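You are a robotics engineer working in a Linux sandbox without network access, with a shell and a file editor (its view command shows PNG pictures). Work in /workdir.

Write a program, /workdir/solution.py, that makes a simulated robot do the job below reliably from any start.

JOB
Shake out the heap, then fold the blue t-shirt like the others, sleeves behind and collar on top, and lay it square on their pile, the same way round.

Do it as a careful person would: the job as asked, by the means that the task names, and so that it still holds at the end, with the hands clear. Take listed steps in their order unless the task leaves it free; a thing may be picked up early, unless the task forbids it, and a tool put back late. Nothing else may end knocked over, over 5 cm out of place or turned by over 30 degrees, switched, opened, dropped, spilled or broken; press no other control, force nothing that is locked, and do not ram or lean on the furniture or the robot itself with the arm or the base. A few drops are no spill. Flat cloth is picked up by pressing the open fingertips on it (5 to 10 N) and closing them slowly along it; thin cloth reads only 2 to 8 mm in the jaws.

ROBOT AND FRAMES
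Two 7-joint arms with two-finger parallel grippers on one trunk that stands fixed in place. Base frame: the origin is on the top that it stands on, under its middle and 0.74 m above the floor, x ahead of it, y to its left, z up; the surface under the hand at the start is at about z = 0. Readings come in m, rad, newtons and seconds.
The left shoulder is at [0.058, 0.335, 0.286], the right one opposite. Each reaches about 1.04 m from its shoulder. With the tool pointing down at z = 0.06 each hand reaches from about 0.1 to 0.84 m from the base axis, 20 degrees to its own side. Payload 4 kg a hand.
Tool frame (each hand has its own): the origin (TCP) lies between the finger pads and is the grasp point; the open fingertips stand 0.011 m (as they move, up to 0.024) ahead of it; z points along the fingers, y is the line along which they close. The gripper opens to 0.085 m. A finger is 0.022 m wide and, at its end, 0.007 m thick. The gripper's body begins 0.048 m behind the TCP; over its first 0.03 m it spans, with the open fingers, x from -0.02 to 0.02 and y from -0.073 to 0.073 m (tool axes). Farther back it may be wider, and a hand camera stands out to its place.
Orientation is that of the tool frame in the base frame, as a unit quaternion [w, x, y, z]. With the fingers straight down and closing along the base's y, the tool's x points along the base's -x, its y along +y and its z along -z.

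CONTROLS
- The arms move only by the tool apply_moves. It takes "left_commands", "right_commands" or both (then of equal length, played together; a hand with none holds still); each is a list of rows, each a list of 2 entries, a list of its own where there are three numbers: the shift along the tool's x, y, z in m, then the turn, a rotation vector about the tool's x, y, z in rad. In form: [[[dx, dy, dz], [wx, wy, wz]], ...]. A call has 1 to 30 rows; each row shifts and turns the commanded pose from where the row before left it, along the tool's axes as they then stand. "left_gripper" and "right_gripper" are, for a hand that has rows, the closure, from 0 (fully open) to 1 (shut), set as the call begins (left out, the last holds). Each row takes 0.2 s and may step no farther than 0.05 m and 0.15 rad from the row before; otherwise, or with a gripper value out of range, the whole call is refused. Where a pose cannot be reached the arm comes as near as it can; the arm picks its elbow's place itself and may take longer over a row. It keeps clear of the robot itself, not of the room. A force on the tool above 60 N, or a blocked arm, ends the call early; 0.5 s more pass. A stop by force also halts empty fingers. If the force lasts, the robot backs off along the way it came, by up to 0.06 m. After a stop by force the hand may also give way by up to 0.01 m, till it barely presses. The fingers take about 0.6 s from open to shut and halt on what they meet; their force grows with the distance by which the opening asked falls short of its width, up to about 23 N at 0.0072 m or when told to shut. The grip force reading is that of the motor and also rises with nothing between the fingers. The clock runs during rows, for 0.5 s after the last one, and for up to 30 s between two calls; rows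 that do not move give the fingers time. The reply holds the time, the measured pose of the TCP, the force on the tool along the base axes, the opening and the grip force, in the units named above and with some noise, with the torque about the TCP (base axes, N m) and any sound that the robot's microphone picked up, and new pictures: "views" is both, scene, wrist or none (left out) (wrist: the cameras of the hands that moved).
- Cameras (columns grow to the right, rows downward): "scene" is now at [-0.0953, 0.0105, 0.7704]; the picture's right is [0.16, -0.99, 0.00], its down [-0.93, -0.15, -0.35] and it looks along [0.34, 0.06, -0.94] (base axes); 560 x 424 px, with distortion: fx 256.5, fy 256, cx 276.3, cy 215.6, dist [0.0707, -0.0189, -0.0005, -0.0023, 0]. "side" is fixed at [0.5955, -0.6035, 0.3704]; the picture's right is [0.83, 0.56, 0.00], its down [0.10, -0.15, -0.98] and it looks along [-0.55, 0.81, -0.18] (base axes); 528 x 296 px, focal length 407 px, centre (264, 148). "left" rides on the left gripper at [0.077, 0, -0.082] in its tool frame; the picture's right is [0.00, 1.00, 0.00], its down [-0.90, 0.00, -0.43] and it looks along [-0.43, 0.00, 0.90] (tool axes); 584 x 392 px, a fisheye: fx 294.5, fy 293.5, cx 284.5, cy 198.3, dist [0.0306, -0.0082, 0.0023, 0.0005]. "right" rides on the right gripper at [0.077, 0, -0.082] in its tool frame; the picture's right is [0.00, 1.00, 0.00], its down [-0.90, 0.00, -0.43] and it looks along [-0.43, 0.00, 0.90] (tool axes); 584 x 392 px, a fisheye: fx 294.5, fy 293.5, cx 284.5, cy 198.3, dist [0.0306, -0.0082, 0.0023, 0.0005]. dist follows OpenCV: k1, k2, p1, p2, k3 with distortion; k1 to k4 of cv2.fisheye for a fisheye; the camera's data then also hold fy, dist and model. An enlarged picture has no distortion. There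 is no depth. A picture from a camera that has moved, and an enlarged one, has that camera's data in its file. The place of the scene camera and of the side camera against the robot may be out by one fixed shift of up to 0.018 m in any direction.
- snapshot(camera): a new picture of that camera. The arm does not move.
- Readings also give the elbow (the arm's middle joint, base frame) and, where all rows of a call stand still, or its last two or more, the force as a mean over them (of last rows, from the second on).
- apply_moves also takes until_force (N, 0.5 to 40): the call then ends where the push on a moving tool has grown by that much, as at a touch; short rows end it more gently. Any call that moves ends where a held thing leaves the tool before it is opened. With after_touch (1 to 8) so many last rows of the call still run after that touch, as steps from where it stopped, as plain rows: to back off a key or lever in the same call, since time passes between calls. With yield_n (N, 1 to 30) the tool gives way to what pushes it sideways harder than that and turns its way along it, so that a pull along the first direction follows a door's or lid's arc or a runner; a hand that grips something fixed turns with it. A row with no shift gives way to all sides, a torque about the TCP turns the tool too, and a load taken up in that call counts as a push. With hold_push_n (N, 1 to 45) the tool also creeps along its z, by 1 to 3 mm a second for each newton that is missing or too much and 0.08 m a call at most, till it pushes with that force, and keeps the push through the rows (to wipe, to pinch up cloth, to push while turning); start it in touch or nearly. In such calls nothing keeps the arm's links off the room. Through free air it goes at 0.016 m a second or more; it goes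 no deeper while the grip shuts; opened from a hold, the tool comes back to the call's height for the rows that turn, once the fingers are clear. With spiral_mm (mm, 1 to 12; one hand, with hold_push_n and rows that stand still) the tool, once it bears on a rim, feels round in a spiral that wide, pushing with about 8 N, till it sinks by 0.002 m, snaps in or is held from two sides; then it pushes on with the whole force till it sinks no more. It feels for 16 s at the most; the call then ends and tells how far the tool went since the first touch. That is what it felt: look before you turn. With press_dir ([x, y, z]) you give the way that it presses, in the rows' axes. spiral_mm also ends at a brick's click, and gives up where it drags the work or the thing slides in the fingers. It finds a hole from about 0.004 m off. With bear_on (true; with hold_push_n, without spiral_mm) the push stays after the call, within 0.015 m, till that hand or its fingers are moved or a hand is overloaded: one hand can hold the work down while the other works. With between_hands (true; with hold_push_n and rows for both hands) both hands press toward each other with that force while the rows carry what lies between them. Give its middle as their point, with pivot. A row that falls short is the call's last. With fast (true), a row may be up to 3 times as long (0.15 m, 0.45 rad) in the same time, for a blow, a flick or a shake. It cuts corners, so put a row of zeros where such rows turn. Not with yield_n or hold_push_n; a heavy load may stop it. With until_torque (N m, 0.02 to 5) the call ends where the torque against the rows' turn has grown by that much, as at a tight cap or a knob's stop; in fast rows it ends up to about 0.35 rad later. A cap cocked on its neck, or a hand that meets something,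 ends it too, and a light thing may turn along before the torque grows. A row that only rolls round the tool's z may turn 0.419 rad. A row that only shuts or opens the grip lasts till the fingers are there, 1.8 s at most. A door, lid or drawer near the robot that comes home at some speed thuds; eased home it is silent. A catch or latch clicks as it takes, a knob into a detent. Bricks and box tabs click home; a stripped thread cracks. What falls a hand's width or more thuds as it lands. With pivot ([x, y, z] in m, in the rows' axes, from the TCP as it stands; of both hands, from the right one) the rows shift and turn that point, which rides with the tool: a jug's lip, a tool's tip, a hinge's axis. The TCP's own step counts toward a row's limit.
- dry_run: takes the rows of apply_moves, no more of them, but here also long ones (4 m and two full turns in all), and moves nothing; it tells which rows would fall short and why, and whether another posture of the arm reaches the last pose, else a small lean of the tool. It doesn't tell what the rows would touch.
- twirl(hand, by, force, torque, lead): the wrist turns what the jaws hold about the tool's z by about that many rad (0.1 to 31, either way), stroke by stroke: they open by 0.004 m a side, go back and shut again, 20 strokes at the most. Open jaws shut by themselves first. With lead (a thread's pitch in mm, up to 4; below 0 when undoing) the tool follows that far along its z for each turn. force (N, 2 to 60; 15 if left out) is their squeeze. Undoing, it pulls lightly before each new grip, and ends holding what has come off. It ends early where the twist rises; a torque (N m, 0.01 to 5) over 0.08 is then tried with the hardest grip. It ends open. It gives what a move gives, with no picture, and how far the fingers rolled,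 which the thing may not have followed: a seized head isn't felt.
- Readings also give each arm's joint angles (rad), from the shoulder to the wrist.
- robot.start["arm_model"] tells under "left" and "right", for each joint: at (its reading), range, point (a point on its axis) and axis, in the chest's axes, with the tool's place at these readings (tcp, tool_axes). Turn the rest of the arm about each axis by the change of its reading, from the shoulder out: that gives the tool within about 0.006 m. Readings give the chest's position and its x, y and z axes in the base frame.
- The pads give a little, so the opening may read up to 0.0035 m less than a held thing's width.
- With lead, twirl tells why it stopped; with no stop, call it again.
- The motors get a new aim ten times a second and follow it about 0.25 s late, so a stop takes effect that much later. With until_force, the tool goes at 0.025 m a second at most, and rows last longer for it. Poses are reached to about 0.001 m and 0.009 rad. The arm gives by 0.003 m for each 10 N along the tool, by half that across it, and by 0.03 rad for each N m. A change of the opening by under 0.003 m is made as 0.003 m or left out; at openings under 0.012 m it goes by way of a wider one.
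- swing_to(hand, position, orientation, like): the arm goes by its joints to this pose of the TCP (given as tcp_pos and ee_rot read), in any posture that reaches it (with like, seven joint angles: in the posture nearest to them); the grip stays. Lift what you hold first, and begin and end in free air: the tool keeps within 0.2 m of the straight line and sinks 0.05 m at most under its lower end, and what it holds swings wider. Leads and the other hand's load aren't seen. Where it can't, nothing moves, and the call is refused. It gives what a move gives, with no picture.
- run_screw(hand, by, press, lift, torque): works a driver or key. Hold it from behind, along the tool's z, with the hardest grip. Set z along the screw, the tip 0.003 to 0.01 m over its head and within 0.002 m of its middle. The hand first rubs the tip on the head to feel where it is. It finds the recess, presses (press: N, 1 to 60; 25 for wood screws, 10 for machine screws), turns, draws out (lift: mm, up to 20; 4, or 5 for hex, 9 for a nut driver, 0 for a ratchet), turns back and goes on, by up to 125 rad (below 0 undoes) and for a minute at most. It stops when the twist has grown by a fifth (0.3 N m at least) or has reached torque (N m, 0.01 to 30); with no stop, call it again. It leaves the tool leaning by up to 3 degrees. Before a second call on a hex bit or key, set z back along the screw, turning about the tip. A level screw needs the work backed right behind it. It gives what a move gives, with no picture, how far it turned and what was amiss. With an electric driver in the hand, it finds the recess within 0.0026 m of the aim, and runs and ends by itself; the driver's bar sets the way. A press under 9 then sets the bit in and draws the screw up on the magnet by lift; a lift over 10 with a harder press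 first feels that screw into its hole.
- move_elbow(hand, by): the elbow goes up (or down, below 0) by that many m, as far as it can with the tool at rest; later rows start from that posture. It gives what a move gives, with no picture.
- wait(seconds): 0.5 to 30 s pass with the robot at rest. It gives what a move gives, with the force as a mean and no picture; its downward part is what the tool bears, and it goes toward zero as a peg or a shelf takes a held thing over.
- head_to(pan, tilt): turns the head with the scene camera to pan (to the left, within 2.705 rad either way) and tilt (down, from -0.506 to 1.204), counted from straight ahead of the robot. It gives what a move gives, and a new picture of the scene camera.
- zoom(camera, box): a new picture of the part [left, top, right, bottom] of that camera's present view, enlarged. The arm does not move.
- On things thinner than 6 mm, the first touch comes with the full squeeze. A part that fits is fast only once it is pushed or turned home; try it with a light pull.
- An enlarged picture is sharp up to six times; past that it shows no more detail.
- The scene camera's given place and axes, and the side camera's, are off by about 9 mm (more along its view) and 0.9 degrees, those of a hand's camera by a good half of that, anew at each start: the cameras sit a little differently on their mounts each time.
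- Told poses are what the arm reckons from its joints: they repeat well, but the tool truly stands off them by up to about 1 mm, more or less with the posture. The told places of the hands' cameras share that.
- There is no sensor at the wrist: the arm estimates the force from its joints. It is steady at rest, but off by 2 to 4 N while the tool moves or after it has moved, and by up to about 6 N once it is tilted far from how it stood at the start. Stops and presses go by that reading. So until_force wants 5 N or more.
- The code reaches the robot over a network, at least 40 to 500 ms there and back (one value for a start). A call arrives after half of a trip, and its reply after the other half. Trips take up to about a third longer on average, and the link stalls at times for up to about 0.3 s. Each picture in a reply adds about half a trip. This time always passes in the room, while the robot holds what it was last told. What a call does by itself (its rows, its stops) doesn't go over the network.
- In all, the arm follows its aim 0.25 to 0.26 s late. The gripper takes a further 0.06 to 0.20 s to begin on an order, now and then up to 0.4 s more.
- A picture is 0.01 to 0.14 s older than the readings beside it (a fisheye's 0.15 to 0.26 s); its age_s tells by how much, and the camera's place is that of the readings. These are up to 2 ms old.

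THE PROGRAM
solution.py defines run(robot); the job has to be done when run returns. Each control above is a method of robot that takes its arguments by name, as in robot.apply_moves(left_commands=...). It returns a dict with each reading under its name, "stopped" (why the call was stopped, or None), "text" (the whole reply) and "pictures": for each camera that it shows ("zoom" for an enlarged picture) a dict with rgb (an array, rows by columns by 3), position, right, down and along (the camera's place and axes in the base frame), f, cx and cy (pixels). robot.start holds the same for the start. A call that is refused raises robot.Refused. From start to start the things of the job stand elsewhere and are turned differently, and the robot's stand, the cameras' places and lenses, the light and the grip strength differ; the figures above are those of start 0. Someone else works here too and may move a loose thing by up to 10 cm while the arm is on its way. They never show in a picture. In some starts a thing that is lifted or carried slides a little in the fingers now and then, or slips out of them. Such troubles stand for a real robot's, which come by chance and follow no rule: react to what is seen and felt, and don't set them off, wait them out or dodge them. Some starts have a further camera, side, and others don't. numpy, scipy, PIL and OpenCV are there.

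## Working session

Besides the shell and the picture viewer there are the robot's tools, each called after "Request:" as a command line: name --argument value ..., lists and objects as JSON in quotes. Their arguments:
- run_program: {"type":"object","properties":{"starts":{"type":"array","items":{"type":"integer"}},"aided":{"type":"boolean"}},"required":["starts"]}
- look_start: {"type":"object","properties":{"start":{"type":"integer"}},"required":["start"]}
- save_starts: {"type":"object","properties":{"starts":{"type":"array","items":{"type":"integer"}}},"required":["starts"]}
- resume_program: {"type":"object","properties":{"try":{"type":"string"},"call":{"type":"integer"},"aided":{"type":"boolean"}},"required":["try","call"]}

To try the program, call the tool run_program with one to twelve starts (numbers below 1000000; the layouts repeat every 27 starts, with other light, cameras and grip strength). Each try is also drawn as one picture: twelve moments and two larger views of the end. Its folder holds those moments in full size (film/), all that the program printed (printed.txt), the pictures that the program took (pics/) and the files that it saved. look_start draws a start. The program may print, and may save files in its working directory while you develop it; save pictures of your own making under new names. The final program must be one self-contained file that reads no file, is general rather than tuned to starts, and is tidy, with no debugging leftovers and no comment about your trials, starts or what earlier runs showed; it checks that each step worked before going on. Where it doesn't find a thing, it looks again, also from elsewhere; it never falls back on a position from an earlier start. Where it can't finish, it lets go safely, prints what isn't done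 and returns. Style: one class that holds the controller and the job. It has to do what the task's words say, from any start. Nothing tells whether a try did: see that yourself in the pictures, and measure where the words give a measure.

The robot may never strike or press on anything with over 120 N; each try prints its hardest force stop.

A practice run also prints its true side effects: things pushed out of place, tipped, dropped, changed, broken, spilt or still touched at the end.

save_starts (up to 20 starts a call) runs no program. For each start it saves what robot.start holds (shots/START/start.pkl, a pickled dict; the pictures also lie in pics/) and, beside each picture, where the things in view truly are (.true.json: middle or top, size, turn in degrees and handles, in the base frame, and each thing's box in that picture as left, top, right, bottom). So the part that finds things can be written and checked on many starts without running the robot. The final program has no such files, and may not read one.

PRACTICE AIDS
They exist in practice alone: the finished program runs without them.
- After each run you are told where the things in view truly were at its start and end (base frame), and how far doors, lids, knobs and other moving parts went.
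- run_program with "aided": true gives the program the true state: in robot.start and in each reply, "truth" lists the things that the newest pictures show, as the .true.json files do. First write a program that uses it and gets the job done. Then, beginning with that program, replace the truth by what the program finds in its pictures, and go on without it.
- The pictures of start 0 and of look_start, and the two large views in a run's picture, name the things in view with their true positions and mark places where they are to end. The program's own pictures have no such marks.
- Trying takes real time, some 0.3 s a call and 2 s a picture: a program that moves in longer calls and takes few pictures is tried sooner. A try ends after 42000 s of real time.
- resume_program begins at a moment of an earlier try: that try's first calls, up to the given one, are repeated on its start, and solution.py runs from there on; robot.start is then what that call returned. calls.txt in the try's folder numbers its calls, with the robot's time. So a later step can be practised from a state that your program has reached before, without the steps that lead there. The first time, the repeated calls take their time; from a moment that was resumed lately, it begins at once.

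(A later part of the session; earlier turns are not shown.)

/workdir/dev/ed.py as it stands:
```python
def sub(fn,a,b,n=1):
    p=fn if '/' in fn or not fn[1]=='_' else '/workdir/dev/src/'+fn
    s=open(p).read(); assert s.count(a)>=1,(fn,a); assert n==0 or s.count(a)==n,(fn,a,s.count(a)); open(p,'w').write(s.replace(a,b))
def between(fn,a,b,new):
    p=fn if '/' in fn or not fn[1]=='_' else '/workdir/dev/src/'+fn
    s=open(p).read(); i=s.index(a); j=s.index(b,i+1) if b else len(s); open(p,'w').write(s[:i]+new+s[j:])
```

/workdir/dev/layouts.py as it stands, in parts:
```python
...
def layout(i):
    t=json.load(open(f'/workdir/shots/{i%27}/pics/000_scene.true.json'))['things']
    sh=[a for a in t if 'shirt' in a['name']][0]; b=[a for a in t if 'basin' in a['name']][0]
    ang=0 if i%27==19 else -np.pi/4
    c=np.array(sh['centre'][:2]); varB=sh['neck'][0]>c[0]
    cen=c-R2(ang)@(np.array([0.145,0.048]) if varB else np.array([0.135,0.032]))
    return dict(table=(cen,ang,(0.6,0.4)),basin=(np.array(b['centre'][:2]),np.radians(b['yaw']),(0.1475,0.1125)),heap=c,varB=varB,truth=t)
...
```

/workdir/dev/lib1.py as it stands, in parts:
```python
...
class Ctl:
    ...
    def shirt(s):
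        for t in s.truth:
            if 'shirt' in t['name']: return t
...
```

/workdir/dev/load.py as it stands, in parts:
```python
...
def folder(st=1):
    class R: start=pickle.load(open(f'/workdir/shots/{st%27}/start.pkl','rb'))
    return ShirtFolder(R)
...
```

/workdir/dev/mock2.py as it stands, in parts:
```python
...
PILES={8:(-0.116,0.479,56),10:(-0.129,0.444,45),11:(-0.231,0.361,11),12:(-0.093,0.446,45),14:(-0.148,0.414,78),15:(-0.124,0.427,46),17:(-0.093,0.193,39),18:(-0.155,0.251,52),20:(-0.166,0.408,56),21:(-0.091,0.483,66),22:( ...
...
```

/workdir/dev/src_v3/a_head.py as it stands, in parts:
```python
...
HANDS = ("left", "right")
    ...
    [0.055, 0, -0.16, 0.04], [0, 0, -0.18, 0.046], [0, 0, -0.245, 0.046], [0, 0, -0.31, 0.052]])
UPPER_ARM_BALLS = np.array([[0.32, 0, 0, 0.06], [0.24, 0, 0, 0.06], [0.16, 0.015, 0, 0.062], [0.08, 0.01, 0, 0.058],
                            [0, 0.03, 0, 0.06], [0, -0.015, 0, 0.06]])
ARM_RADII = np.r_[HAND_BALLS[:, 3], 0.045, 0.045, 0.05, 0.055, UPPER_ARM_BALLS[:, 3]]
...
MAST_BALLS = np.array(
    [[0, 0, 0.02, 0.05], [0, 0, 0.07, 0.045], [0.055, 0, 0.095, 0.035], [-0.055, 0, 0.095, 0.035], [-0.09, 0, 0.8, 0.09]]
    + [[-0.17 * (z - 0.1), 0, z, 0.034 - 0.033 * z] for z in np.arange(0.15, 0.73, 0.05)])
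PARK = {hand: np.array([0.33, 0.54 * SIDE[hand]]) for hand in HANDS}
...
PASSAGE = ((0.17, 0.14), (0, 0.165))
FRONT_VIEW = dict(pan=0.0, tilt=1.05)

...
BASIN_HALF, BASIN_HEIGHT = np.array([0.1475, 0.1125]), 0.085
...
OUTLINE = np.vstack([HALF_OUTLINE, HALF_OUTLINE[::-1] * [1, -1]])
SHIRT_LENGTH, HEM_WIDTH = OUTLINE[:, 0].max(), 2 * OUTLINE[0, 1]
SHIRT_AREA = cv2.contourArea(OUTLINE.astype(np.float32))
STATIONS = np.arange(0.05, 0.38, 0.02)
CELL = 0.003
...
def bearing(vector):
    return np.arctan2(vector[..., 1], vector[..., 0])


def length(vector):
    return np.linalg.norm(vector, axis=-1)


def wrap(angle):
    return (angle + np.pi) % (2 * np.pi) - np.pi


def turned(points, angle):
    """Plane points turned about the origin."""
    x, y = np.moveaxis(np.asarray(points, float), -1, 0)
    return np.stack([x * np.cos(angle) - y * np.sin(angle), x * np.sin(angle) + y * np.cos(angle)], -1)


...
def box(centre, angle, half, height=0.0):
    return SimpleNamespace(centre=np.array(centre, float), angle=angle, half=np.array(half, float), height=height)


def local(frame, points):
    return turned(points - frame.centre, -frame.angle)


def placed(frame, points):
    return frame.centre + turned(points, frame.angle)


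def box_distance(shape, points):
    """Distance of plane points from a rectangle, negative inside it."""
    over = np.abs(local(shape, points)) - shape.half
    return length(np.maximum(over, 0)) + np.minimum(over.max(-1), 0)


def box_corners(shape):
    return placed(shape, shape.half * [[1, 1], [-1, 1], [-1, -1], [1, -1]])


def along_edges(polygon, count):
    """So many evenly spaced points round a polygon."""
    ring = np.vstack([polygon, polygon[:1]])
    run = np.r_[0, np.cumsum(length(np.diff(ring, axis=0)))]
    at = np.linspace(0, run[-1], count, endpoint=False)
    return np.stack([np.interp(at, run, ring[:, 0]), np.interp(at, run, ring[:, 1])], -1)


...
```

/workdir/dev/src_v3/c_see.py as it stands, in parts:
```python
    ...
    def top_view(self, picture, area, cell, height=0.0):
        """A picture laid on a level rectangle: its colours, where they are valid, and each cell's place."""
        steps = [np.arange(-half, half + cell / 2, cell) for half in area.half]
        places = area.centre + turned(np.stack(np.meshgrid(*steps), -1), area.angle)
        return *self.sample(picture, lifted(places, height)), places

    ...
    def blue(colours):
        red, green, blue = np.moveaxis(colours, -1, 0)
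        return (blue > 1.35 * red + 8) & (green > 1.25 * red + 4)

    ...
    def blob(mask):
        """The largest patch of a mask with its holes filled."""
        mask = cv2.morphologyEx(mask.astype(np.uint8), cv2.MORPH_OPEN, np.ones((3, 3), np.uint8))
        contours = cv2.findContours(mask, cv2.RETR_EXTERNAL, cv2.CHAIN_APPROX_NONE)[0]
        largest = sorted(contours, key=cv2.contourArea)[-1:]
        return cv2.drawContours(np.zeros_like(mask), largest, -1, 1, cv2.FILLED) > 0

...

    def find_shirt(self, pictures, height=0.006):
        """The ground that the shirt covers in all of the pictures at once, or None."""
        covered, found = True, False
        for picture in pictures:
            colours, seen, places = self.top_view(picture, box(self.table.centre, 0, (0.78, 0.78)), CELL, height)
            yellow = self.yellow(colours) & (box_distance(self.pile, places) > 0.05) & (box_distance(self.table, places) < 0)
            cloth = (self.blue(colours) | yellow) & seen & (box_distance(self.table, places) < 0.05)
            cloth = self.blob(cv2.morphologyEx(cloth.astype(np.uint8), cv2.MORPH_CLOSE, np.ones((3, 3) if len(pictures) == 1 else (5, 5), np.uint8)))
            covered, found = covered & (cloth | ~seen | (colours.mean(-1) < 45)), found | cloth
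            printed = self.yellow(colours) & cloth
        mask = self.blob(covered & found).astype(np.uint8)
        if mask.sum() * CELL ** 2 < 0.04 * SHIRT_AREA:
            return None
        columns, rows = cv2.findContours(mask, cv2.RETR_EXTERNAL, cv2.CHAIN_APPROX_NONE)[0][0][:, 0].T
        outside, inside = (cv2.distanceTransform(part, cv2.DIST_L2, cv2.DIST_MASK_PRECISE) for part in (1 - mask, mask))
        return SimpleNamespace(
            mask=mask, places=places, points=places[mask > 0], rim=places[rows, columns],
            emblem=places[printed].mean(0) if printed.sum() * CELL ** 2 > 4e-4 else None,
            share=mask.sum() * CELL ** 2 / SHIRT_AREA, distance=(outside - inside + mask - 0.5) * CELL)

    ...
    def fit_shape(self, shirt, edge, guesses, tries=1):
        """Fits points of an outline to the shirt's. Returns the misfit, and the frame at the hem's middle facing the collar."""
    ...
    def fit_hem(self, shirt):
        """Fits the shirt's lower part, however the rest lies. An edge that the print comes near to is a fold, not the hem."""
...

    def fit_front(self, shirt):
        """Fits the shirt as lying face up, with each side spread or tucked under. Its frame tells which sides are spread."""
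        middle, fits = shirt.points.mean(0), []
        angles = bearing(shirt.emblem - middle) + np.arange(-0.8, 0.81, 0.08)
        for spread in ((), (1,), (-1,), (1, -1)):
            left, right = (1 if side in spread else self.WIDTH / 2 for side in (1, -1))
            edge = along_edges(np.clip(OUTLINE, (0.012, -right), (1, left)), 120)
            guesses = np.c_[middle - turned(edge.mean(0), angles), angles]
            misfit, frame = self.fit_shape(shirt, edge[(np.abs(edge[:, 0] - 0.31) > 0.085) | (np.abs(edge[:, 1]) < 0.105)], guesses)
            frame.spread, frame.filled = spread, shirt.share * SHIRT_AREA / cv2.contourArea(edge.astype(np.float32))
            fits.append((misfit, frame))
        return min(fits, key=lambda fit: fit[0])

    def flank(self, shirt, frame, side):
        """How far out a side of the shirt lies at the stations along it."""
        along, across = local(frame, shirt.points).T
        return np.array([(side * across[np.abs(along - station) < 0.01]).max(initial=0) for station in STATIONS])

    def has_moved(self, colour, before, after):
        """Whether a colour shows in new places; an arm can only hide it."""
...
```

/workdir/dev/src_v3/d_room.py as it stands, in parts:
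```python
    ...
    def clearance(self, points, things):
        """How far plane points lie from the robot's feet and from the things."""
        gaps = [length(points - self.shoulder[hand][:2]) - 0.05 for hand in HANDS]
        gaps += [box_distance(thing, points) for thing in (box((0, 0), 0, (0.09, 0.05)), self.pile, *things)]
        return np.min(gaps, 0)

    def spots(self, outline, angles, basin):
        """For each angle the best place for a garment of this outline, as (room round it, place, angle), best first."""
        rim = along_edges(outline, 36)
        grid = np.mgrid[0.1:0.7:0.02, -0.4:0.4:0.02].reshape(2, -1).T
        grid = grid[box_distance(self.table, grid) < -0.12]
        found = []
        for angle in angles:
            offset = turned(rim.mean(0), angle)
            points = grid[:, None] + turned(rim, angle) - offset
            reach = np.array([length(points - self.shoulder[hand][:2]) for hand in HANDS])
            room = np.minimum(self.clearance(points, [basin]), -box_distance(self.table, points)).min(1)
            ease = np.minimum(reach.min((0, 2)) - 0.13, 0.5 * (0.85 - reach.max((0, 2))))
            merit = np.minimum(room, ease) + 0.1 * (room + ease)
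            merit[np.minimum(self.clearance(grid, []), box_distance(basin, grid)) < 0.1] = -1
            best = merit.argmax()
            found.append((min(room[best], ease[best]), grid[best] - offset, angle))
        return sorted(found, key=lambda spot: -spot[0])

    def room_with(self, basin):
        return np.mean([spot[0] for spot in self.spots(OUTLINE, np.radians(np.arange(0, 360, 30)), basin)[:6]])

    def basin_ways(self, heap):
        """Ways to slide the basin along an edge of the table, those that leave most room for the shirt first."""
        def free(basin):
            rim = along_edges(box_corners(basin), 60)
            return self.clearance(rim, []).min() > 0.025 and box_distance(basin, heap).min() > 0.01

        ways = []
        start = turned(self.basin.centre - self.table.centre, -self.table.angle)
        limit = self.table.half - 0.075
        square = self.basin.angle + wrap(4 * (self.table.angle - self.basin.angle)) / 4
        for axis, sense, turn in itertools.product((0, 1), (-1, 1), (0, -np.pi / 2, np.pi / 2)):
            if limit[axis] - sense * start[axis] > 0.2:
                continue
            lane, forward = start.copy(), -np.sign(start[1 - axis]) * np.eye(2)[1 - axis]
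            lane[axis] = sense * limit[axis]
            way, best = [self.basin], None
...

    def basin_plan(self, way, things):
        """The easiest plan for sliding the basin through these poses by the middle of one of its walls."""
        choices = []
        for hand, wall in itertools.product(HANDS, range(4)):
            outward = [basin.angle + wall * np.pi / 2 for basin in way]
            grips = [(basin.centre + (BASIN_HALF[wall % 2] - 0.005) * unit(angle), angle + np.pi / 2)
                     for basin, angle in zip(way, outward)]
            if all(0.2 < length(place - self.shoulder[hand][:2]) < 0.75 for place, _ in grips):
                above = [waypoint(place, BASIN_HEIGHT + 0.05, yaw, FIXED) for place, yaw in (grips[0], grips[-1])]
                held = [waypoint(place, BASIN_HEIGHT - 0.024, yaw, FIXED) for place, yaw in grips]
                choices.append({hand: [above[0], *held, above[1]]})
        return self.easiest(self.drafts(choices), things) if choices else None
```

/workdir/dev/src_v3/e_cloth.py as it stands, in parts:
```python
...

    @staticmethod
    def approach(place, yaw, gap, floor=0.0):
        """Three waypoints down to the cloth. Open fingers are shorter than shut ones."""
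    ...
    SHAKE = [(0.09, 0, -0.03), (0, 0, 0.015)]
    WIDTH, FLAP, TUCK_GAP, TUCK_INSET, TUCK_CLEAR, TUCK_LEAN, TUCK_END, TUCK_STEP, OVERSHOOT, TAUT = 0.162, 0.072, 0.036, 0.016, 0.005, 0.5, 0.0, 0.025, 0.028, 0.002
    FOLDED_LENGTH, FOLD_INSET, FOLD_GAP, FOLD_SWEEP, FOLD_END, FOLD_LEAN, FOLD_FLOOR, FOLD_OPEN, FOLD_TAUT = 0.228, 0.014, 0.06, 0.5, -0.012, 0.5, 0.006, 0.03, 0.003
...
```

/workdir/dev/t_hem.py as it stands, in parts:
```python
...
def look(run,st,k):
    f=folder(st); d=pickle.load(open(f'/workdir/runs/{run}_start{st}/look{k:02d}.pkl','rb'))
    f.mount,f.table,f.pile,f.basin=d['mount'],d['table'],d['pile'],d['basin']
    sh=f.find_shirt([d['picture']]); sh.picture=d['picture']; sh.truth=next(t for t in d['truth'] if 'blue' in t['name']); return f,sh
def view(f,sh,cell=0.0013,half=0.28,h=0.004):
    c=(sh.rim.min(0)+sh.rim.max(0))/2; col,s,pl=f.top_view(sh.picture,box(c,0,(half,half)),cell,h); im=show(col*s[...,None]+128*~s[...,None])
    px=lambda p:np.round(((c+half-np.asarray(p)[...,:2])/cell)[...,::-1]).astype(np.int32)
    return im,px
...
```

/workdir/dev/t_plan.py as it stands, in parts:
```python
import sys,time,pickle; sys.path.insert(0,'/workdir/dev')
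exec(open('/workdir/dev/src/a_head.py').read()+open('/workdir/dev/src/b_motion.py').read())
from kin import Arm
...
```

View /tmp/a.png

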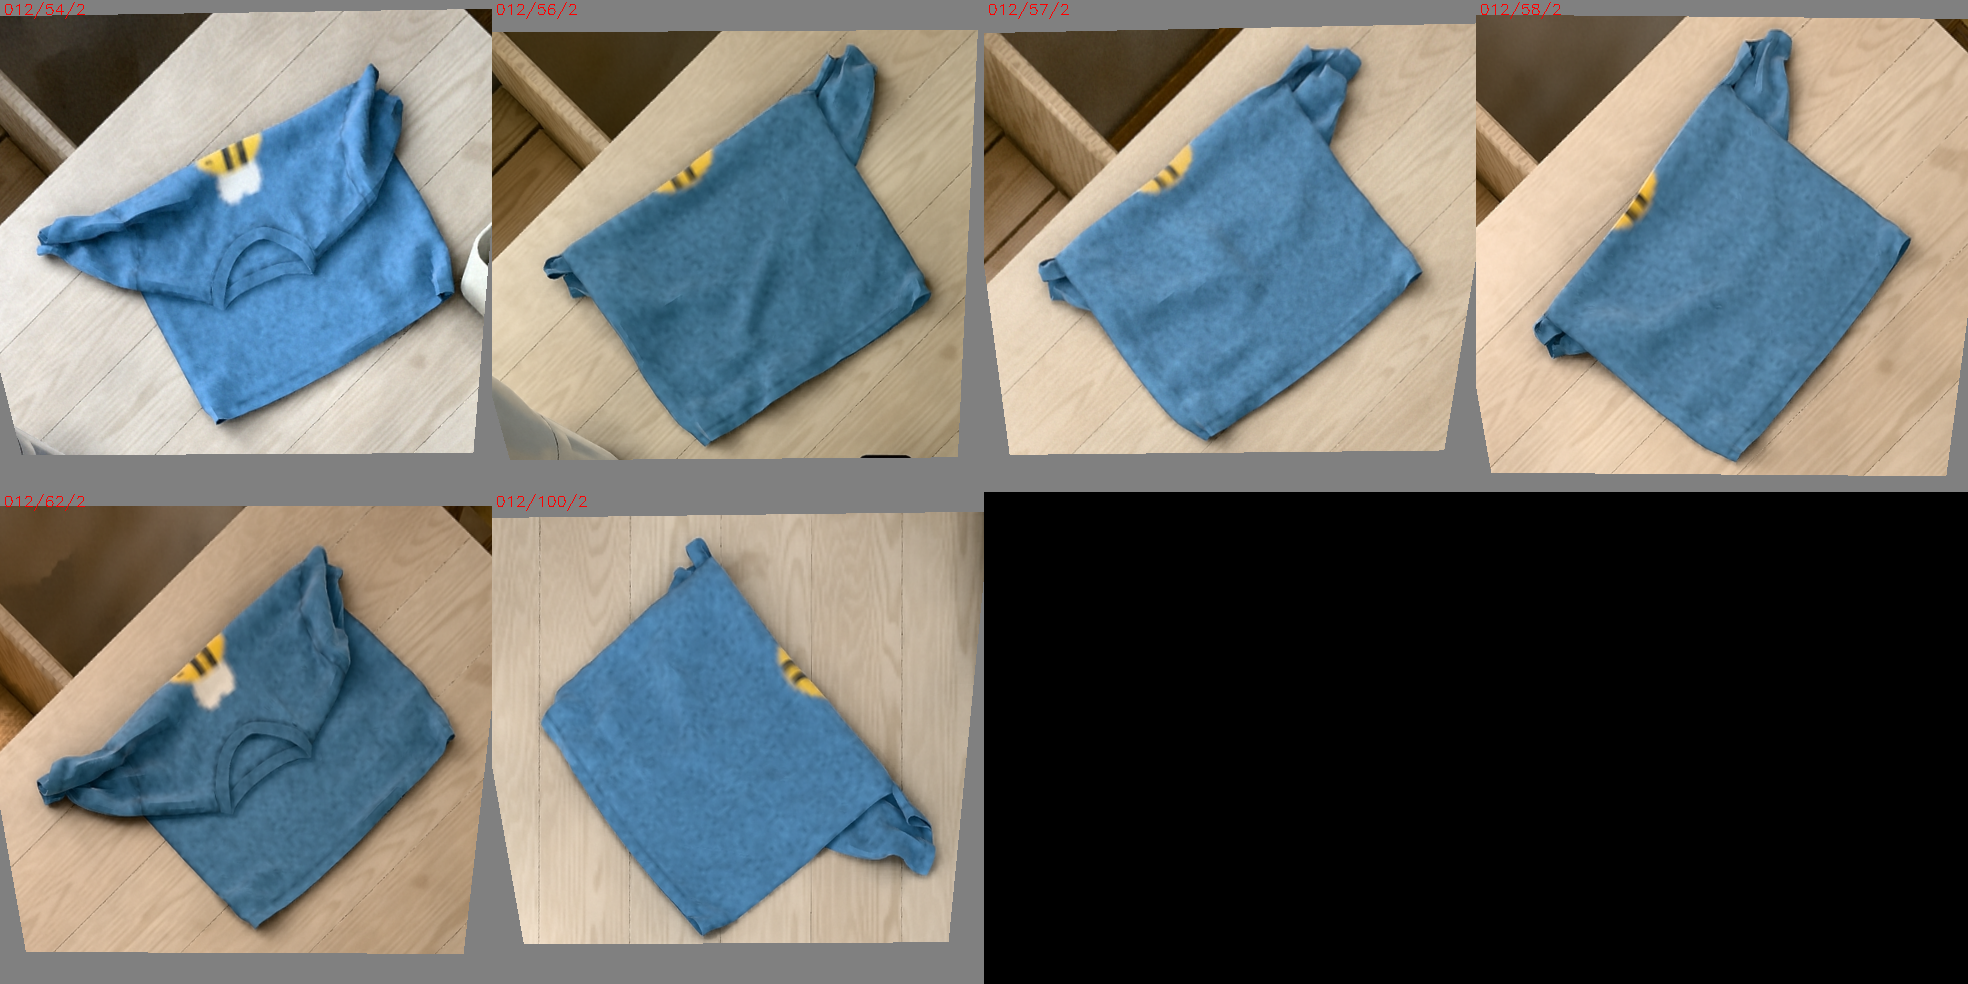

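```bash
cd /workdir/dev; cat layouts.py | head -40; cat > t_room3.py <<'E'
from load import *
from mock2 import PILES
HOME=np.array([0.42,0.04])
def spots(f,outline,angles,basin):
    rim=along_edges(outline,90); grid=np.mgrid[0.27:0.55:0.01,-0.15:0.25:0.01].reshape(2,-1).T; found=[]
    for a in angles:
        off=turned(rim.mean(0),a); P=grid[:,None]+turned(rim,a)-off
        room=(np.minimum(f.clearance(P,[basin]),-box_distance(f.table,P))+0.04*(np.abs(rim[:,1])>0.165)).min(1)
        h=600*np.maximum(0.04-room,0)+90*length(grid-HOME); b=h.argmin(); found.append((h[b],room[b],grid[b],a))
    return sorted(found,key=lambda s:s[0])
half=np.array([[-0.02,0.23],[0.04,0.23],[0.1,0.16],[0.31,0.155]]); ROUGH=np.vstack([half,half[::-1]*(1,-1)])
for st in (0,2,20,11,22,1,3,19):
    L=layout(st); f=folder(st); f.table=box(*L['table']); x,y,a=PILES[st]; f.pile=box((x,y),np.radians(a),(0.11,0.089),0.04); f.basin=box(*L['basin'],0.085)
    print(st,'table',np.round(L['table'][0],3),np.degrees(L['table'][1]).round(),'basin',f.basin.centre.round(2),np.degrees(f.basin.angle).round(),'heap',np.round(L['heap'],2))
    start=turned(f.basin.centre-f.table.centre,-f.table.angle); limit=f.table.half-0.06
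    square=f.basin.angle+wrap(4*(f.table.angle-f.basin.angle))/4
    for axis,sense,turn in itertools.product((0,1),(-1,1),(0,np.pi/4,-np.pi/4,np.pi/2)):
        if limit[axis]-sense*start[axis]>0.22: continue
        lane,forward=start.copy(),-np.sign(start[1-axis])*np.eye(2)[1-axis]; lane[axis]=sense*limit[axis]; best=None
        for run in np.arange(0.03,0.7,0.01):
            place=lane+run*forward; b=box(f.table.centre+turned(place,f.table.angle),square+turn,BASIN_HALF,BASIN_HEIGHT)
            if np.any(np.abs(place)>limit+1e-6) or f.clearance(along_edges(box_corners(b),60),[]).min()<0.025: break
            best=b
        if best is None: continue
        fm=lambda s:'h%.0f r%.3f %s %.0f'%(s[0],s[1],s[2].round(2),np.degrees(s[3]))
        print('   ',axis,sense,'turn %.0f'%np.degrees(turn),best.centre.round(2),'|',fm(spots(f,OUTLINE,np.radians([82.5,97.5]),best)[0]),'|',fm(spots(f,OUTLINE,np.radians([52.5,67.5]),best)[0]),'| rough',fm(spots(f,ROUGH,np.radians([-52,-37,0,37,52]),best)[0]),'|',fm(spots(f,ROUGH,np.radians([128,143,180,217,232]),best)[0]))
E
python3 t_room3.py
```

```text
import json, numpy as np
def R2(a): return np.array([[np.cos(a),-np.sin(a)],[np.sin(a),np.cos(a)]])
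def layout(i):
    t=json.load(open(f'/workdir/shots/{i%27}/pics/000_scene.true.json'))['things']
    sh=[a for a in t if 'shirt' in a['name']][0]; b=[a for a in t if 'basin' in a['name']][0]
    ang=0 if i%27==19 else -np.pi/4
    c=np.array(sh['centre'][:2]); varB=sh['neck'][0]>c[0]
    cen=c-R2(ang)@(np.array([0.145,0.048]) if varB else np.array([0.135,0.032]))
    return dict(table=(cen,ang,(0.6,0.4)),basin=(np.array(b['centre'][:2]),np.radians(b['yaw']),(0.1475,0.1125)),heap=c,varB=varB,truth=t)
def sdbox(P,c,a,h,r=0):
    q=np.abs((P-c)@R2(a))-np.array(h)+r
    return np.linalg.norm(np.maximum(q,0),axis=-1)+np.minimum(q.max(-1),0)-r
0 table [0.036 0.177] -45.0 basin [0.52 0.06] -48.0 heap [0.15 0.1 ]
    0 1 turn 0 [ 0.31 -0.31] | h20 r0.028 [0.3  0.11] 98 | h21 r0.016 [0.36 0.08] 68 | rough h1 r0.042 [0.41 0.05] -37 | h1 r0.041 [0.42 0.05] 232
    0 1 turn 45 [ 0.29 -0.34] | h7 r0.040 [0.34 0.04] 82 | h11 r0.033 [0.35 0.06] 68 | rough h1 r0.042 [0.41 0.05] -37 | h0 r0.047 [0.42 0.04] 128
    0 1 turn -45 [ 0.25 -0.37] | h7 r0.042 [0.34 0.04] 82 | h6 r0.037 [0.37 0.04] 68 | rough h1 r0.042 [0.41 0.05] -37 | h0 r0.047 [0.42 0.04] 128
    0 1 turn 90 [ 0.32 -0.3 ] | h21 r0.028 [0.29 0.12] 98 | h31 r0.007 [0.33 0.12] 68 | rough h9 r0.033 [0.39 0.09] -37 | h10 r0.039 [0.35 0.12] 128
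    1 1 turn 0 [0.09 0.6 ] | h7 r0.042 [0.34 0.04] 82 | h4 r0.042 [0.39 0.01] 53 | rough h1 r0.042 [0.41 0.05] -37 | h0 r0.048 [0.42 0.04] 128
    1 1 turn 45 [0.29 0.4 ] | h9 r0.042 [0.32 0.02] 82 | h4 r0.042 [0.39 0.01] 53 | rough h2 r0.042 [0.41 0.02] 37 | h0 r0.040 [0.42 0.04] 232
    1 1 turn -45 [0.25 0.44] | h9 r0.039 [0.33 0.03] 82 | h4 r0.042 [0.39 0.01] 53 | rough h2 r0.042 [0.4  0.03] 37 | h0 r0.047 [0.42 0.04] 128
    1 1 turn 90 [0.32 0.38] | h25 r0.023 [ 0.28 -0.04] 82 | h8 r0.037 [ 0.38 -0.02] 53 | rough h2 r0.042 [0.41 0.02] 37 | h3 r0.041 [0.44 0.02] 128
2 table [0.036 0.177] -45.0 basin [0.52 0.02] -52.0 heap [0.17 0.11]
    0 1 turn 0 [ 0.31 -0.31] | h21 r0.028 [0.29 0.12] 98 | h23 r0.015 [0.35 0.09] 68 | rough h1 r0.042 [0.41 0.05] -37 | h1 r0.041 [0.43 0.05] 232
    0 1 turn 45 [ 0.28 -0.34] | h7 r0.042 [0.34 0.04] 82 | h9 r0.035 [0.35 0.06] 68 | rough h1 r0.042 [0.41 0.05] -37 | h0 r0.047 [0.42 0.04] 128
    0 1 turn -45 [ 0.25 -0.37] | h7 r0.042 [0.34 0.04] 82 | h6 r0.042 [0.35 0.05] 68 | rough h1 r0.042 [0.41 0.05] -37 | h0 r0.047 [0.42 0.04] 128
    0 1 turn 90 [ 0.32 -0.3 ] | h21 r0.028 [0.29 0.12] 98 | h30 r0.008 [0.33 0.12] 68 | rough h8 r0.032 [0.41 0.07] -37 | h10 r0.040 [0.35 0.12] 128
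    1 1 turn 0 [0.12 0.57] | h7 r0.042 [0.34 0.04] 82 | h4 r0.041 [0.39 0.01] 53 | rough h1 r0.042 [0.41 0.05] -37 | h0 r0.047 [0.42 0.04] 128
    1 1 turn 45 [0.28 0.41] | h8 r0.042 [0.33 0.03] 82 | h4 r0.041 [0.39 0.01] 53 | rough h2 r0.042 [0.4  0.03] 37 | h0 r0.045 [0.42 0.04] 232
    1 1 turn -45 [0.25 0.45] | h8 r0.042 [0.33 0.03] 82 | h4 r0.041 [0.39 0.01] 53 | rough h1 r0.042 [0.41 0.05] -37 | h0 r0.047 [0.42 0.04] 128
    1 1 turn 90 [0.32 0.37] | h25 r0.023 [ 0.28 -0.04] 82 | h9 r0.032 [0.41 0.  ] 53 | rough h2 r0.042 [0.41 0.02] 37 | h3 r0.041 [0.44 0.02] 128
20 table [0.036 0.177] -45.0 basin [0.51 0.02] -39.0 heap [0.15 0.1 ]
    0 1 turn 0 [ 0.31 -0.31] | h19 r0.029 [0.3  0.11] 98 | h21 r0.016 [0.36 0.08] 68 | rough h1 r0.042 [0.41 0.05] -37 | h1 r0.042 [0.42 0.05] 232
    0 1 turn 45 [ 0.29 -0.34] | h7 r0.041 [0.34 0.04] 82 | h11 r0.033 [0.35 0.06] 68 | rough h1 r0.042 [0.41 0.05] -37 | h0 r0.047 [0.42 0.04] 128
    0 1 turn -45 [ 0.25 -0.37] | h7 r0.042 [0.34 0.04] 82 | h6 r0.037 [0.37 0.04] 68 | rough h1 r0.042 [0.41 0.05] -37 | h0 r0.048 [0.42 0.04] 128
    0 1 turn 90 [ 0.32 -0.3 ] | h21 r0.028 [0.29 0.12] 98 | h30 r0.007 [0.33 0.12] 68 | rough h9 r0.033 [0.39 0.09] -37 | h10 r0.039 [0.35 0.12] 128
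    1 1 turn 0 [0.1  0.59] | h7 r0.042 [0.34 0.04] 82 | h4 r0.042 [0.39 0.01] 53 | rough h1 r0.042 [0.41 0.05] -37 | h0 r0.048 [0.42 0.04] 128
    1 1 turn 45 [0.29 0.41] | h8 r0.040 [0.33 0.03] 82 | h4 r0.042 [0.39 0.01] 53 | rough h2 r0.042 [0.41 0.02] 37 | h0 r0.042 [0.42 0.04] 232
    1 1 turn -45 [0.25 0.44] | h8 r0.040 [0.33 0.03] 82 | h4 r0.042 [0.39 0.01] 53 | rough h2 r0.040 [0.4  0.04] -37 | h0 r0.048 [0.42 0.04] 128
    1 1 turn 90 [0.32 0.38] | h24 r0.024 [ 0.28 -0.04] 82 | h7 r0.039 [ 0.38 -0.02] 53 | rough h2 r0.042 [0.41 0.02] 37 | h3 r0.041 [0.44 0.02] 128
11 table [0.036 0.106] -45.0 basin [ 0.51 -0.02] -44.0 heap [0.15 0.03]
    0 1 turn 0 [ 0.32 -0.37] | h18 r0.029 [0.29 0.05] 98 | h23 r0.015 [0.33 0.04] 68 | rough h4 r0.040 [0.39 0.01] -37 | h3 r0.039 [0.4  0.02] 232
    0 1 turn 45 [ 0.29 -0.41] | h9 r0.040 [ 0.34 -0.02] 82 | h9 r0.043 [0.33 0.  ] 68 | rough h4 r0.040 [0.39 0.01] -37 | h3 r0.039 [0.4  0.02] 232
    0 1 turn -45 [ 0.25 -0.44] | h9 r0.040 [ 0.34 -0.02] 82 | h8 r0.041 [ 0.35 -0.02] 68 | rough h4 r0.040 [0.39 0.01] -37 | h3 r0.039 [0.4  0.02] 232
    0 1 turn 90 [ 0.18 -0.51] | h9 r0.040 [ 0.34 -0.02] 82 | h8 r0.043 [ 0.35 -0.02] 68 | rough h4 r0.040 [0.39 0.01] -37 | h3 r0.039 [0.4  0.02] 232
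    1 1 turn 0 [0.32 0.3 ] | h32 r0.014 [ 0.31 -0.1 ] 82 | h19 r0.040 [ 0.31 -0.14] 53 | rough h15 r0.040 [ 0.31 -0.08] 0 | h15 r0.038 [ 0.32 -0.08] 180
    1 1 turn 45 [0.29 0.34] | h11 r0.041 [ 0.33 -0.04] 82 | h8 r0.042 [ 0.37 -0.04] 68 | rough h7 r0.040 [ 0.39 -0.03] -52 | h6 r0.043 [ 0.42 -0.03] 232
    1 1 turn -45 [0.25 0.37] | h11 r0.041 [ 0.33 -0.04] 82 | h8 r0.042 [ 0.37 -0.04] 68 | rough h5 r0.040 [ 0.41 -0.02] -37 | h5 r0.040 [ 0.42 -0.02] 128
    1 1 turn 90 [0.31 0.31] | h33 r0.010 [ 0.31 -0.09] 98 | h12 r0.039 [ 0.39 -0.08] 53 | rough h7 r0.039 [ 0.39 -0.03] -52 | h8 r0.040 [ 0.43 -0.05] 128
22 table [0.036 0.106] -45.0 basin [ 0.51 -0.01] -41.0 heap [0.17 0.04]
    0 1 turn 0 [ 0.32 -0.37] | h18 r0.030 [0.28 0.05] 98 | h23 r0.015 [0.33 0.04] 68 | rough h4 r0.039 [0.39 0.01] -37 | h3 r0.039 [0.4  0.02] 232
    0 1 turn 45 [ 0.29 -0.41] | h9 r0.040 [ 0.34 -0.02] 82 | h9 r0.043 [0.33 0.  ] 68 | rough h4 r0.039 [0.39 0.01] -37 | h3 r0.045 [0.39 0.02] 217
    0 1 turn -45 [ 0.25 -0.44] | h9 r0.040 [ 0.34 -0.02] 82 | h8 r0.041 [ 0.35 -0.02] 68 | rough h4 r0.039 [0.39 0.01] -37 | h3 r0.045 [0.39 0.02] 217
    0 1 turn 90 [ 0.18 -0.51] | h9 r0.040 [ 0.34 -0.02] 82 | h8 r0.043 [ 0.35 -0.02] 68 | rough h4 r0.039 [0.39 0.01] -37 | h3 r0.045 [0.39 0.02] 217
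    1 1 turn 0 [0.32 0.3 ] | h32 r0.015 [ 0.3 -0.1] 82 | h19 r0.039 [ 0.31 -0.14] 53 | rough h15 r0.032 [ 0.41 -0.07] 37 | h15 r0.038 [ 0.32 -0.08] 180
    1 1 turn 45 [0.28 0.34] | h11 r0.041 [ 0.33 -0.04] 82 | h8 r0.042 [ 0.37 -0.04] 68 | rough h7 r0.039 [ 0.39 -0.03] -52 | h6 r0.043 [ 0.42 -0.03] 232
    1 1 turn -45 [0.25 0.37] | h11 r0.041 [ 0.33 -0.04] 82 | h8 r0.042 [ 0.37 -0.04] 68 | rough h5 r0.041 [ 0.41 -0.02] -37 | h6 r0.040 [ 0.42 -0.02] 128
    1 1 turn 90 [0.31 0.31] | h33 r0.015 [ 0.28 -0.11] 98 | h12 r0.039 [ 0.39 -0.08] 53 | rough h7 r0.039 [ 0.39 -0.03] -52 | h8 r0.039 [ 0.44 -0.04] 128
1 table [0.106 0.106] -45.0 basin [ 0.58 -0.01] -43.0 heap [0.22 0.03]
    0 1 turn 0 [ 0.25 -0.51] | h4 r0.040 [0.38 0.01] 82 | h4 r0.041 [0.39 0.01] 53 | rough h0 r0.047 [0.42 0.04] -37 | h0 r0.047 [0.42 0.04] 128
    0 1 turn 45 [ 0.25 -0.51] | h4 r0.040 [0.38 0.01] 82 | h4 r0.041 [0.39 0.01] 53 | rough h0 r0.047 [0.42 0.04] -37 | h0 r0.047 [0.42 0.04] 128
    0 1 turn -45 [ 0.25 -0.51] | h4 r0.040 [0.38 0.01] 82 | h4 r0.041 [0.39 0.01] 53 | rough h0 r0.047 [0.42 0.04] -37 | h0 r0.047 [0.42 0.04] 128
    0 1 turn 90 [ 0.25 -0.51] | h4 r0.040 [0.38 0.01] 82 | h4 r0.041 [0.39 0.01] 53 | rough h0 r0.047 [0.42 0.04] -37 | h0 r0.047 [0.42 0.04] 128
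    1 1 turn 0 [0.16 0.54] | h4 r0.040 [0.38 0.01] 82 | h4 r0.041 [0.39 0.01] 53 | rough h0 r0.047 [0.42 0.04] -37 | h0 r0.047 [0.42 0.04] 128
    1 1 turn 45 [0.28 0.41] | h4 r0.040 [0.38 0.01] 82 | h4 r0.041 [0.39 0.01] 53 | rough h1 r0.047 [0.42 0.03] -37 | h0 r0.043 [0.42 0.04] 232
    1 1 turn -45 [0.25 0.44] | h4 r0.040 [0.38 0.01] 82 | h4 r0.041 [0.39 0.01] 53 | rough h0 r0.047 [0.42 0.04] -37 | h0 r0.047 [0.42 0.04] 128
    1 1 turn 90 [0.32 0.37] | h10 r0.043 [ 0.38 -0.06] 82 | h5 r0.041 [ 0.42 -0.02] 53 | rough h1 r0.041 [0.43 0.03] -37 | h2 r0.039 [0.44 0.03] 217
3 table [ 0.071 -0.071] -45.0 basin [ 0.53 -0.19] -36.0 heap [ 0.21 -0.14]
    0 1 turn 0 [ 0.21 -0.69] | h18 r0.041 [ 0.31 -0.13] 98 | h17 r0.042 [ 0.29 -0.1 ] 68 | rough h13 r0.045 [ 0.32 -0.07] -37 | h12 r0.044 [ 0.34 -0.07] 232
    0 1 turn 45 [ 0.21 -0.69] | h18 r0.041 [ 0.31 -0.13] 98 | h17 r0.042 [ 0.29 -0.1 ] 68 | rough h13 r0.045 [ 0.32 -0.07] -37 | h12 r0.044 [ 0.34 -0.07] 232
    0 1 turn -45 [ 0.21 -0.69] | h18 r0.041 [ 0.31 -0.13] 98 | h17 r0.042 [ 0.29 -0.1 ] 68 | rough h13 r0.045 [ 0.32 -0.07] -37 | h12 r0.044 [ 0.34 -0.07] 232
    0 1 turn 90 [ 0.21 -0.69] | h18 r0.041 [ 0.31 -0.13] 98 | h17 r0.042 [ 0.29 -0.1 ] 68 | rough h13 r0.045 [ 0.32 -0.07] -37 | h12 r0.044 [ 0.34 -0.07] 232
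    1 1 turn 0 [0.27 0.21] | h46 r-0.008 [ 0.4  -0.15] 98 | h35 r0.011 [ 0.38 -0.15] 53 | rough h18 r0.041 [ 0.36 -0.15] -52 | h17 r0.044 [ 0.42 -0.15] 217
    1 1 turn 45 [0.29 0.19] | h38 r0.007 [ 0.37 -0.15] 82 | h36 r0.009 [ 0.38 -0.15] 68 | rough h19 r0.041 [ 0.32 -0.15] 0 | h19 r0.041 [ 0.34 -0.15] 180
    1 1 turn -45 [0.25 0.23] | h33 r0.014 [ 0.36 -0.15] 98 | h36 r0.010 [ 0.38 -0.15] 68 | rough h19 r0.038 [ 0.37 -0.15] -52 | h18 r0.043 [ 0.33 -0.14] 180
    1 1 turn 90 [0.24 0.24] | h29 r0.022 [ 0.35 -0.15] 98 | h19 r0.039 [ 0.34 -0.15] 53 | rough h15 r0.045 [ 0.36 -0.11] -37 | h14 r0.044 [ 0.38 -0.11] 217
19 table [0.1 0. ] 0.0 basin [0.53 0.24] 10.0 heap [0.24 0.05]
    0 1 turn 0 [ 0.64 -0.34] | h0 r0.040 [0.42 0.04] 82 | h0 r0.049 [0.42 0.04] 53 | rough h0 r0.047 [0.42 0.04] -52 | h0 r0.052 [0.42 0.04] 128
    0 1 turn 45 [ 0.64 -0.34] | h0 r0.065 [0.42 0.04] 82 | h0 r0.049 [0.42 0.04] 53 | rough h0 r0.047 [0.42 0.04] -52 | h0 r0.052 [0.42 0.04] 128
    0 1 turn -45 [ 0.64 -0.34] | h1 r0.044 [0.41 0.05] 82 | h0 r0.049 [0.42 0.04] 53 | rough h0 r0.047 [0.42 0.04] -52 | h0 r0.052 [0.42 0.04] 128
    0 1 turn 90 [ 0.64 -0.34] | h1 r0.046 [0.42 0.05] 98 | h0 r0.049 [0.42 0.04] 53 | rough h0 r0.047 [0.42 0.04] -52 | h0 r0.052 [0.42 0.04] 128
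    1 1 turn 0 [0.29 0.34] | h7 r0.041 [ 0.44 -0.03] 98 | h7 r0.046 [ 0.42 -0.04] 68 | rough h4 r0.048 [ 0.42 -0.01] 0 | h2 r0.048 [0.42 0.02] 180
    1 1 turn 45 [0.33 0.34] | h9 r0.043 [ 0.47 -0.05] 98 | h8 r0.039 [ 0.43 -0.04] 53 | rough h3 r0.043 [0.42 0.01] -52 | h5 r0.040 [ 0.44 -0.01] 217
    1 1 turn -45 [0.32 0.34] | h11 r0.043 [ 0.47 -0.07] 98 | h9 r0.039 [ 0.43 -0.06] 53 | rough h5 r0.042 [ 0.42 -0.02] -52 | h8 r0.039 [ 0.41 -0.04] 180
    1 1 turn 90 [0.26 0.34] | h9 r0.041 [ 0.42 -0.06] 98 | h7 r0.039 [ 0.43 -0.03] 53 | rough h4 r0.046 [ 0.42 -0.01] -52 | h4 r0.038 [0.44 0.01] 217
```

```bash
cd /workdir/dev; cp -r src src_v4; python3 - <<'E'
from ed import *
sub('a_head.py','''UPPER_ARM_BALLS = np.array([[0.32, 0, 0, 0.06], [0.24, 0, 0, 0.06], [0.16, 0.015, 0, 0.062], [0.08, 0.01, 0, 0.058],
                            [0, 0.03, 0, 0.06], [0, -0.015, 0, 0.06]])''','''UPPER_ARM_BALLS = np.array([[0.32, 0, 0, 0.066], [0.24, 0, 0, 0.068], [0.16, 0.015, 0, 0.072], [0.08, 0.01, 0, 0.068],
                            [0, 0.03, 0, 0.07], [0, -0.015, 0, 0.07]])''')
sub('a_head.py','[-0.09, 0, 0.8, 0.09]]','[-0.09, 0, 0.8, 0.095]]')
sub('a_head.py','0.034 - 0.033 * z','0.037 - 0.03 * z')
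sub('a_head.py','FRONT_VIEW = dict','HANDIEST = np.array([0.42, 0.04])\nFRONT_VIEW = dict')
sub('a_head.py','SHIRT_AREA = cv2','PRINT_AT = np.array([0.279, 0])\nSHIRT_AREA = cv2')

between('d_room.py','    def spots(','    def basin_plan','''    def spots(self, outline, angles, basin):
        """For each angle the best place for a garment of this outline, as (handicap, place, angle). Sleeves need little room."""
        rim, found = along_edges(outline, 80), []
        sleeve = np.abs(rim[:, 1]) > 0.165
        grid = np.mgrid[0.27:0.55:0.0125, -0.25:0.2:0.0125].reshape(2, -1).T
        for angle in angles:
            offset = turned(rim.mean(0), angle)
            points = grid[:, None] + turned(rim, angle) - offset
            room = np.minimum(self.clearance(points, [basin]) + 0.015 * sleeve, 0.045 * sleeve - box_distance(self.table, points))
            reach = np.array([length(points[:, rim[:, 0] < 0.03] - self.shoulder[hand][:2]) for hand in HANDS])
            handicap = (600 * np.maximum(0.04 - room.min(1), 0) + 90 * length(grid - HANDIEST)
                        + 200 * np.maximum(0.22 - reach.min((0, 2)), 0) + 200 * np.maximum(reach.max((0, 2)) - 0.76, 0))
            found.append((handicap.min(), grid[handicap.argmin()] - offset, angle))
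        return sorted(found, key=lambda spot: spot[0])

    def basin_ways(self, heap):
        """Ways to slide the basin along an edge of the table, those that leave the best room for the shirt first."""
        def free(basin):
            return (box_distance(self.table, basin.centre) < -0.059 and box_distance(basin, heap).min() > 0.01
                    and self.clearance(along_edges(box_corners(basin), 60), []).min() > 0.025)

        ways, start, limit = [], local(self.table, self.basin.centre), self.table.half - 0.06
        square = self.basin.angle + wrap(4 * (self.table.angle - self.basin.angle)) / 4
        for axis, sense, turn in itertools.product((0, 1), (-1, 1), np.radians((0, -45, 45, -90, 90))):
            lane, forward = start.copy(), -np.sign(start[1 - axis]) * np.eye(2)[1 - axis]
            lane[axis] = sense * limit[axis]
            for run in np.arange(0.6, 0.1, -0.02) if length(lane - start) < 0.22 else ():
                way = [box(placed(self.table, lane + share * run * forward), square + share * turn, BASIN_HALF, BASIN_HEIGHT)
                       for share in np.linspace(0.05, 1, 10)]
                if all(map(free, way)):
                    handicap = np.mean([spot[0] for spot in self.spots(OUTLINE, np.radians((55, 85, 100)), way[-1])])
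                    ways.append((handicap + 2 * abs(turn) + 5 * run, [self.basin, *way[::3]]))
                    break
        return [way for _, way in sorted(ways, key=lambda entry: entry[0])]

''')

# seeing the print
between('c_see.py','    def find_shirt(','    @staticmethod\n    def outside','''    def find_print(self, colours, cloth, places):
        """Where on the cloth the print's yellow body shows, and its pale wings, which are its upper part. Either may be None."""
        body = self.yellow(colours) & cloth
        if body.sum() * CELL ** 2 < 1e-4:
            return None, None
        middle = places[body].mean(0)
        red = colours[..., 0]
        pale = cloth & ~self.blue(colours) & (colours[..., 2] > 0.7 * red) & (red > 0.6 * np.median(red[body]))
        wings = self.blob(pale & (length(places - middle) < 0.05))
        return middle, places[wings].mean(0) if wings.sum() * CELL ** 2 > 2e-4 else None

    def find_shirt(self, pictures, height=0.006):
        """The ground that the shirt covers in all of the pictures at once, or None."""
        covered, found = True, False
        for picture in pictures:
            colours, seen, places = self.top_view(picture, box(self.table.centre, 0, (0.78, 0.78)), CELL, height)
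            yellow = self.yellow(colours) & (box_distance(self.pile, places) > 0.05) & (box_distance(self.table, places) < 0)
            cloth = (self.blue(colours) | yellow) & seen & (box_distance(self.table, places) < 0.05)
            cloth = self.blob(cv2.morphologyEx(cloth.astype(np.uint8), cv2.MORPH_CLOSE, np.ones((3, 3) if len(pictures) == 1 else (5, 5), np.uint8)))
            covered, found = covered & (cloth | ~seen | (colours.mean(-1) < 45)), found | cloth
        mask = self.blob(covered & found).astype(np.uint8)
        if mask.sum() * CELL ** 2 < 0.04 * SHIRT_AREA:
            return None
        columns, rows = cv2.findContours(mask, cv2.RETR_EXTERNAL, cv2.CHAIN_APPROX_NONE)[0][0][:, 0].T
        outside, inside = (cv2.distanceTransform(part, cv2.DIST_L2, cv2.DIST_MASK_PRECISE) for part in (1 - mask, mask))
        emblem, wings = self.find_print(colours, cloth, places)
        return SimpleNamespace(
            mask=mask, places=places, points=places[mask > 0], rim=places[rows, columns], emblem=emblem, wings=wings,
            share=mask.sum() * CELL ** 2 / SHIRT_AREA, distance=(outside - inside + mask - 0.5) * CELL)

''')
between('c_see.py','    def fit_front(','    def flank','''    def fit_front(self, shirt):
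        """Fits the shirt as lying face up, with each side spread or tucked under, and with its hem maybe turned over.

        The frame also tells which sides are spread, and what share of the outline the shirt fills."""
        middle, fits = shirt.points.mean(0), []
        angles = bearing(shirt.emblem - middle) + np.arange(-0.8, 0.81, 0.04)
        guesses = np.c_[shirt.emblem - turned(PRINT_AT, angles), angles]
        for spread in ((), (1,), (-1,), (1, -1)):
            left, right = (1 if side in spread else self.CREASE for side in (1, -1))
            edge = along_edges(np.clip(OUTLINE, (0, -right), (1, left)), 140)
            firm = (edge[:, 0] > 0.06) & ((np.abs(edge[:, 0] - 0.31) > 0.085) | (np.abs(edge[:, 1]) < 0.105))
            misfit, frame = self.fit_shape(shirt, edge[firm], guesses)
            along, across = local(frame, shirt.points).T
            edge[:, 0] = np.maximum(edge[:, 0], min(along[np.abs(across) < 0.04].min(initial=1), 0.045))
            frame.spread, frame.filled = spread, shirt.share * SHIRT_AREA / cv2.contourArea(edge.astype(np.float32))
            fits.append((misfit, frame))
        return min(fits, key=lambda fit: fit[0])

''')
sub('e_cloth.py','WIDTH, FLAP, TUCK_GAP','CREASE, FLAP, TUCK_GAP'); sub('e_cloth.py','= 0.162, 0.072, 0.036','= 0.078, 0.074, 0.036')
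E
cat > t_f.py <<'E'
from t_hem import *
ims=[]
for a in sys.argv[1].split(','):
    run,st,k=a.split('/'); f,sh=look(run,int(st),int(k)); im,px=view(f,sh,0.0014,0.27); txt=a+' %.2f'%sh.share
    h,hf=f.fit_hem(sh)
    if sh.emblem is not None:
        m,fr=f.fit_front(sh); l,r=(1 if s in fr.spread else f.CREASE for s in (1,-1))
        cv2.polylines(im,[px(placed(fr,np.clip(OUTLINE,(0,-r),(1,l))))],True,(0,0,255),1); cv2.circle(im,px(sh.emblem).tolist(),3,(0,0,0),-1)
        if sh.wings is not None: cv2.circle(im,px(sh.wings).tolist(),3,(255,0,255),-1)
        txt+=' m%.1f f%.2f'%(m*1e3,fr.filled); print(a,'misfit %.4f filled %.2f'%(m,fr.filled),fr.spread,'print at',local(fr,sh.emblem).round(3),'wings',None if sh.wings is None else (local(hf,sh.wings)-local(hf,sh.emblem)).round(3) if hf else '-','neck',local(fr,np.array(sh.truth['neck'][:2])).round(3),'hem %.4f'%h)
    cv2.putText(im,txt,(3,14),0,0.45,(0,0,255),1); ims.append(im)
n=5
while len(ims)%n: ims.append(ims[0]*0)
cv2.imwrite('/tmp/a.png',np.vstack([np.hstack(ims[i:i+n]) for i in range(0,len(ims),n)]))
E
python3 t_f.py 012/54/2,012/56/2,012/62/2,012/54/3,012/54/6,012/56/3,012/57/3,012/58/3,012/58/4,012/58/5,012/62/3,012/62/4,012/62/5,012/62/6,012/100/3,012/100/4,012/100/5,010/34/3,010/30/3,010/35/4
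```

```text
012/54/2 misfit 0.0153 filled 1.51 () print at [ 0.294 -0.088] wings [-0.03   0.005] neck [0.235 0.043] hem 0.0033
012/56/2 misfit 0.0136 filled 0.73 (1, -1) print at [ 0.359 -0.007] wings None neck [ 0.224 -0.02 ] hem 0.0019
012/62/2 misfit 0.0157 filled 1.48 () print at [ 0.301 -0.096] wings [-0.029  0.009] neck [0.24  0.033] hem 0.0029
012/54/3 misfit 0.0023 filled 0.96 (1, -1) print at [0.28 0.  ] wings [0.034 0.003] neck [ 0.417 -0.003] hem 0.0050
012/54/6 misfit 0.0017 filled 0.97 (1, -1) print at [0.277 0.008] wings [0.034 0.001] neck [0.416 0.001] hem 0.0039
012/56/3 misfit 0.0018 filled 1.00 (1, -1) print at [0.263 0.003] wings [0.037 0.005] neck [0.424 0.   ] hem 0.0058
012/57/3 misfit 0.0021 filled 1.00 (1, -1) print at [0.267 0.   ] wings [0.035 0.002] neck [ 0.421 -0.005] hem 0.0024
012/58/3 misfit 0.0016 filled 0.98 (1, -1) print at [0.266 0.005] wings [0.035 0.001] neck [ 0.421 -0.001] hem 0.0018
012/58/4 misfit 0.0018 filled 1.02 (-1,) print at [ 0.272 -0.007] wings [ 0.002 -0.037] neck [ 0.42  -0.006] hem 0.0078
012/58/5 misfit 0.0023 filled 1.05 () print at [ 0.274 -0.009] wings [0.001 0.037] neck [ 0.419 -0.   ] hem 0.0050
012/62/3 misfit 0.0036 filled 0.97 (1, -1) print at [0.281 0.004] wings [0.035 0.   ] neck [ 0.418 -0.002] hem 0.0024
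012/62/4 misfit 0.0051 filled 0.96 (-1,) print at [0.281 0.001] wings [-0.001 -0.036] neck [ 0.418 -0.001] hem 0.0083
012/62/5 misfit 0.0017 filled 0.99 (1, -1) print at [ 0.278 -0.002] wings [ 0.035 -0.003] neck [ 0.417 -0.006] hem 0.0058
012/62/6 misfit 0.0039 filled 0.99 (-1,) print at [ 0.286 -0.006] wings [-0.032 -0.018] neck [ 0.42  -0.006] hem 0.0106
012/100/3 misfit 0.0024 filled 0.98 (1, -1) print at [0.268 0.005] wings [0.035 0.003] neck [0.419 0.001] hem 0.0030
012/100/4 misfit 0.0022 filled 0.99 (-1,) print at [ 0.272 -0.001] wings [ 0.003 -0.036] neck [0.419 0.002] hem 0.0075
012/100/5 misfit 0.0051 filled 0.95 () print at [ 0.278 -0.004] wings - neck [ 0.42  -0.002] hem inf
010/34/3 misfit 0.0043 filled 0.93 (1, -1) print at [0.283 0.002] wings [0.035 0.002] neck [ 0.419 -0.002] hem 0.0047
010/30/3 misfit 0.0023 filled 0.96 (1, -1) print at [0.262 0.003] wings [0.036 0.003] neck [0.424 0.005] hem 0.0028
010/35/4 misfit 0.0018 filled 0.98 (1, -1) print at [ 0.265 -0.003] wings [0.035 0.002] neck [ 0.422 -0.   ] hem 0.0017
```

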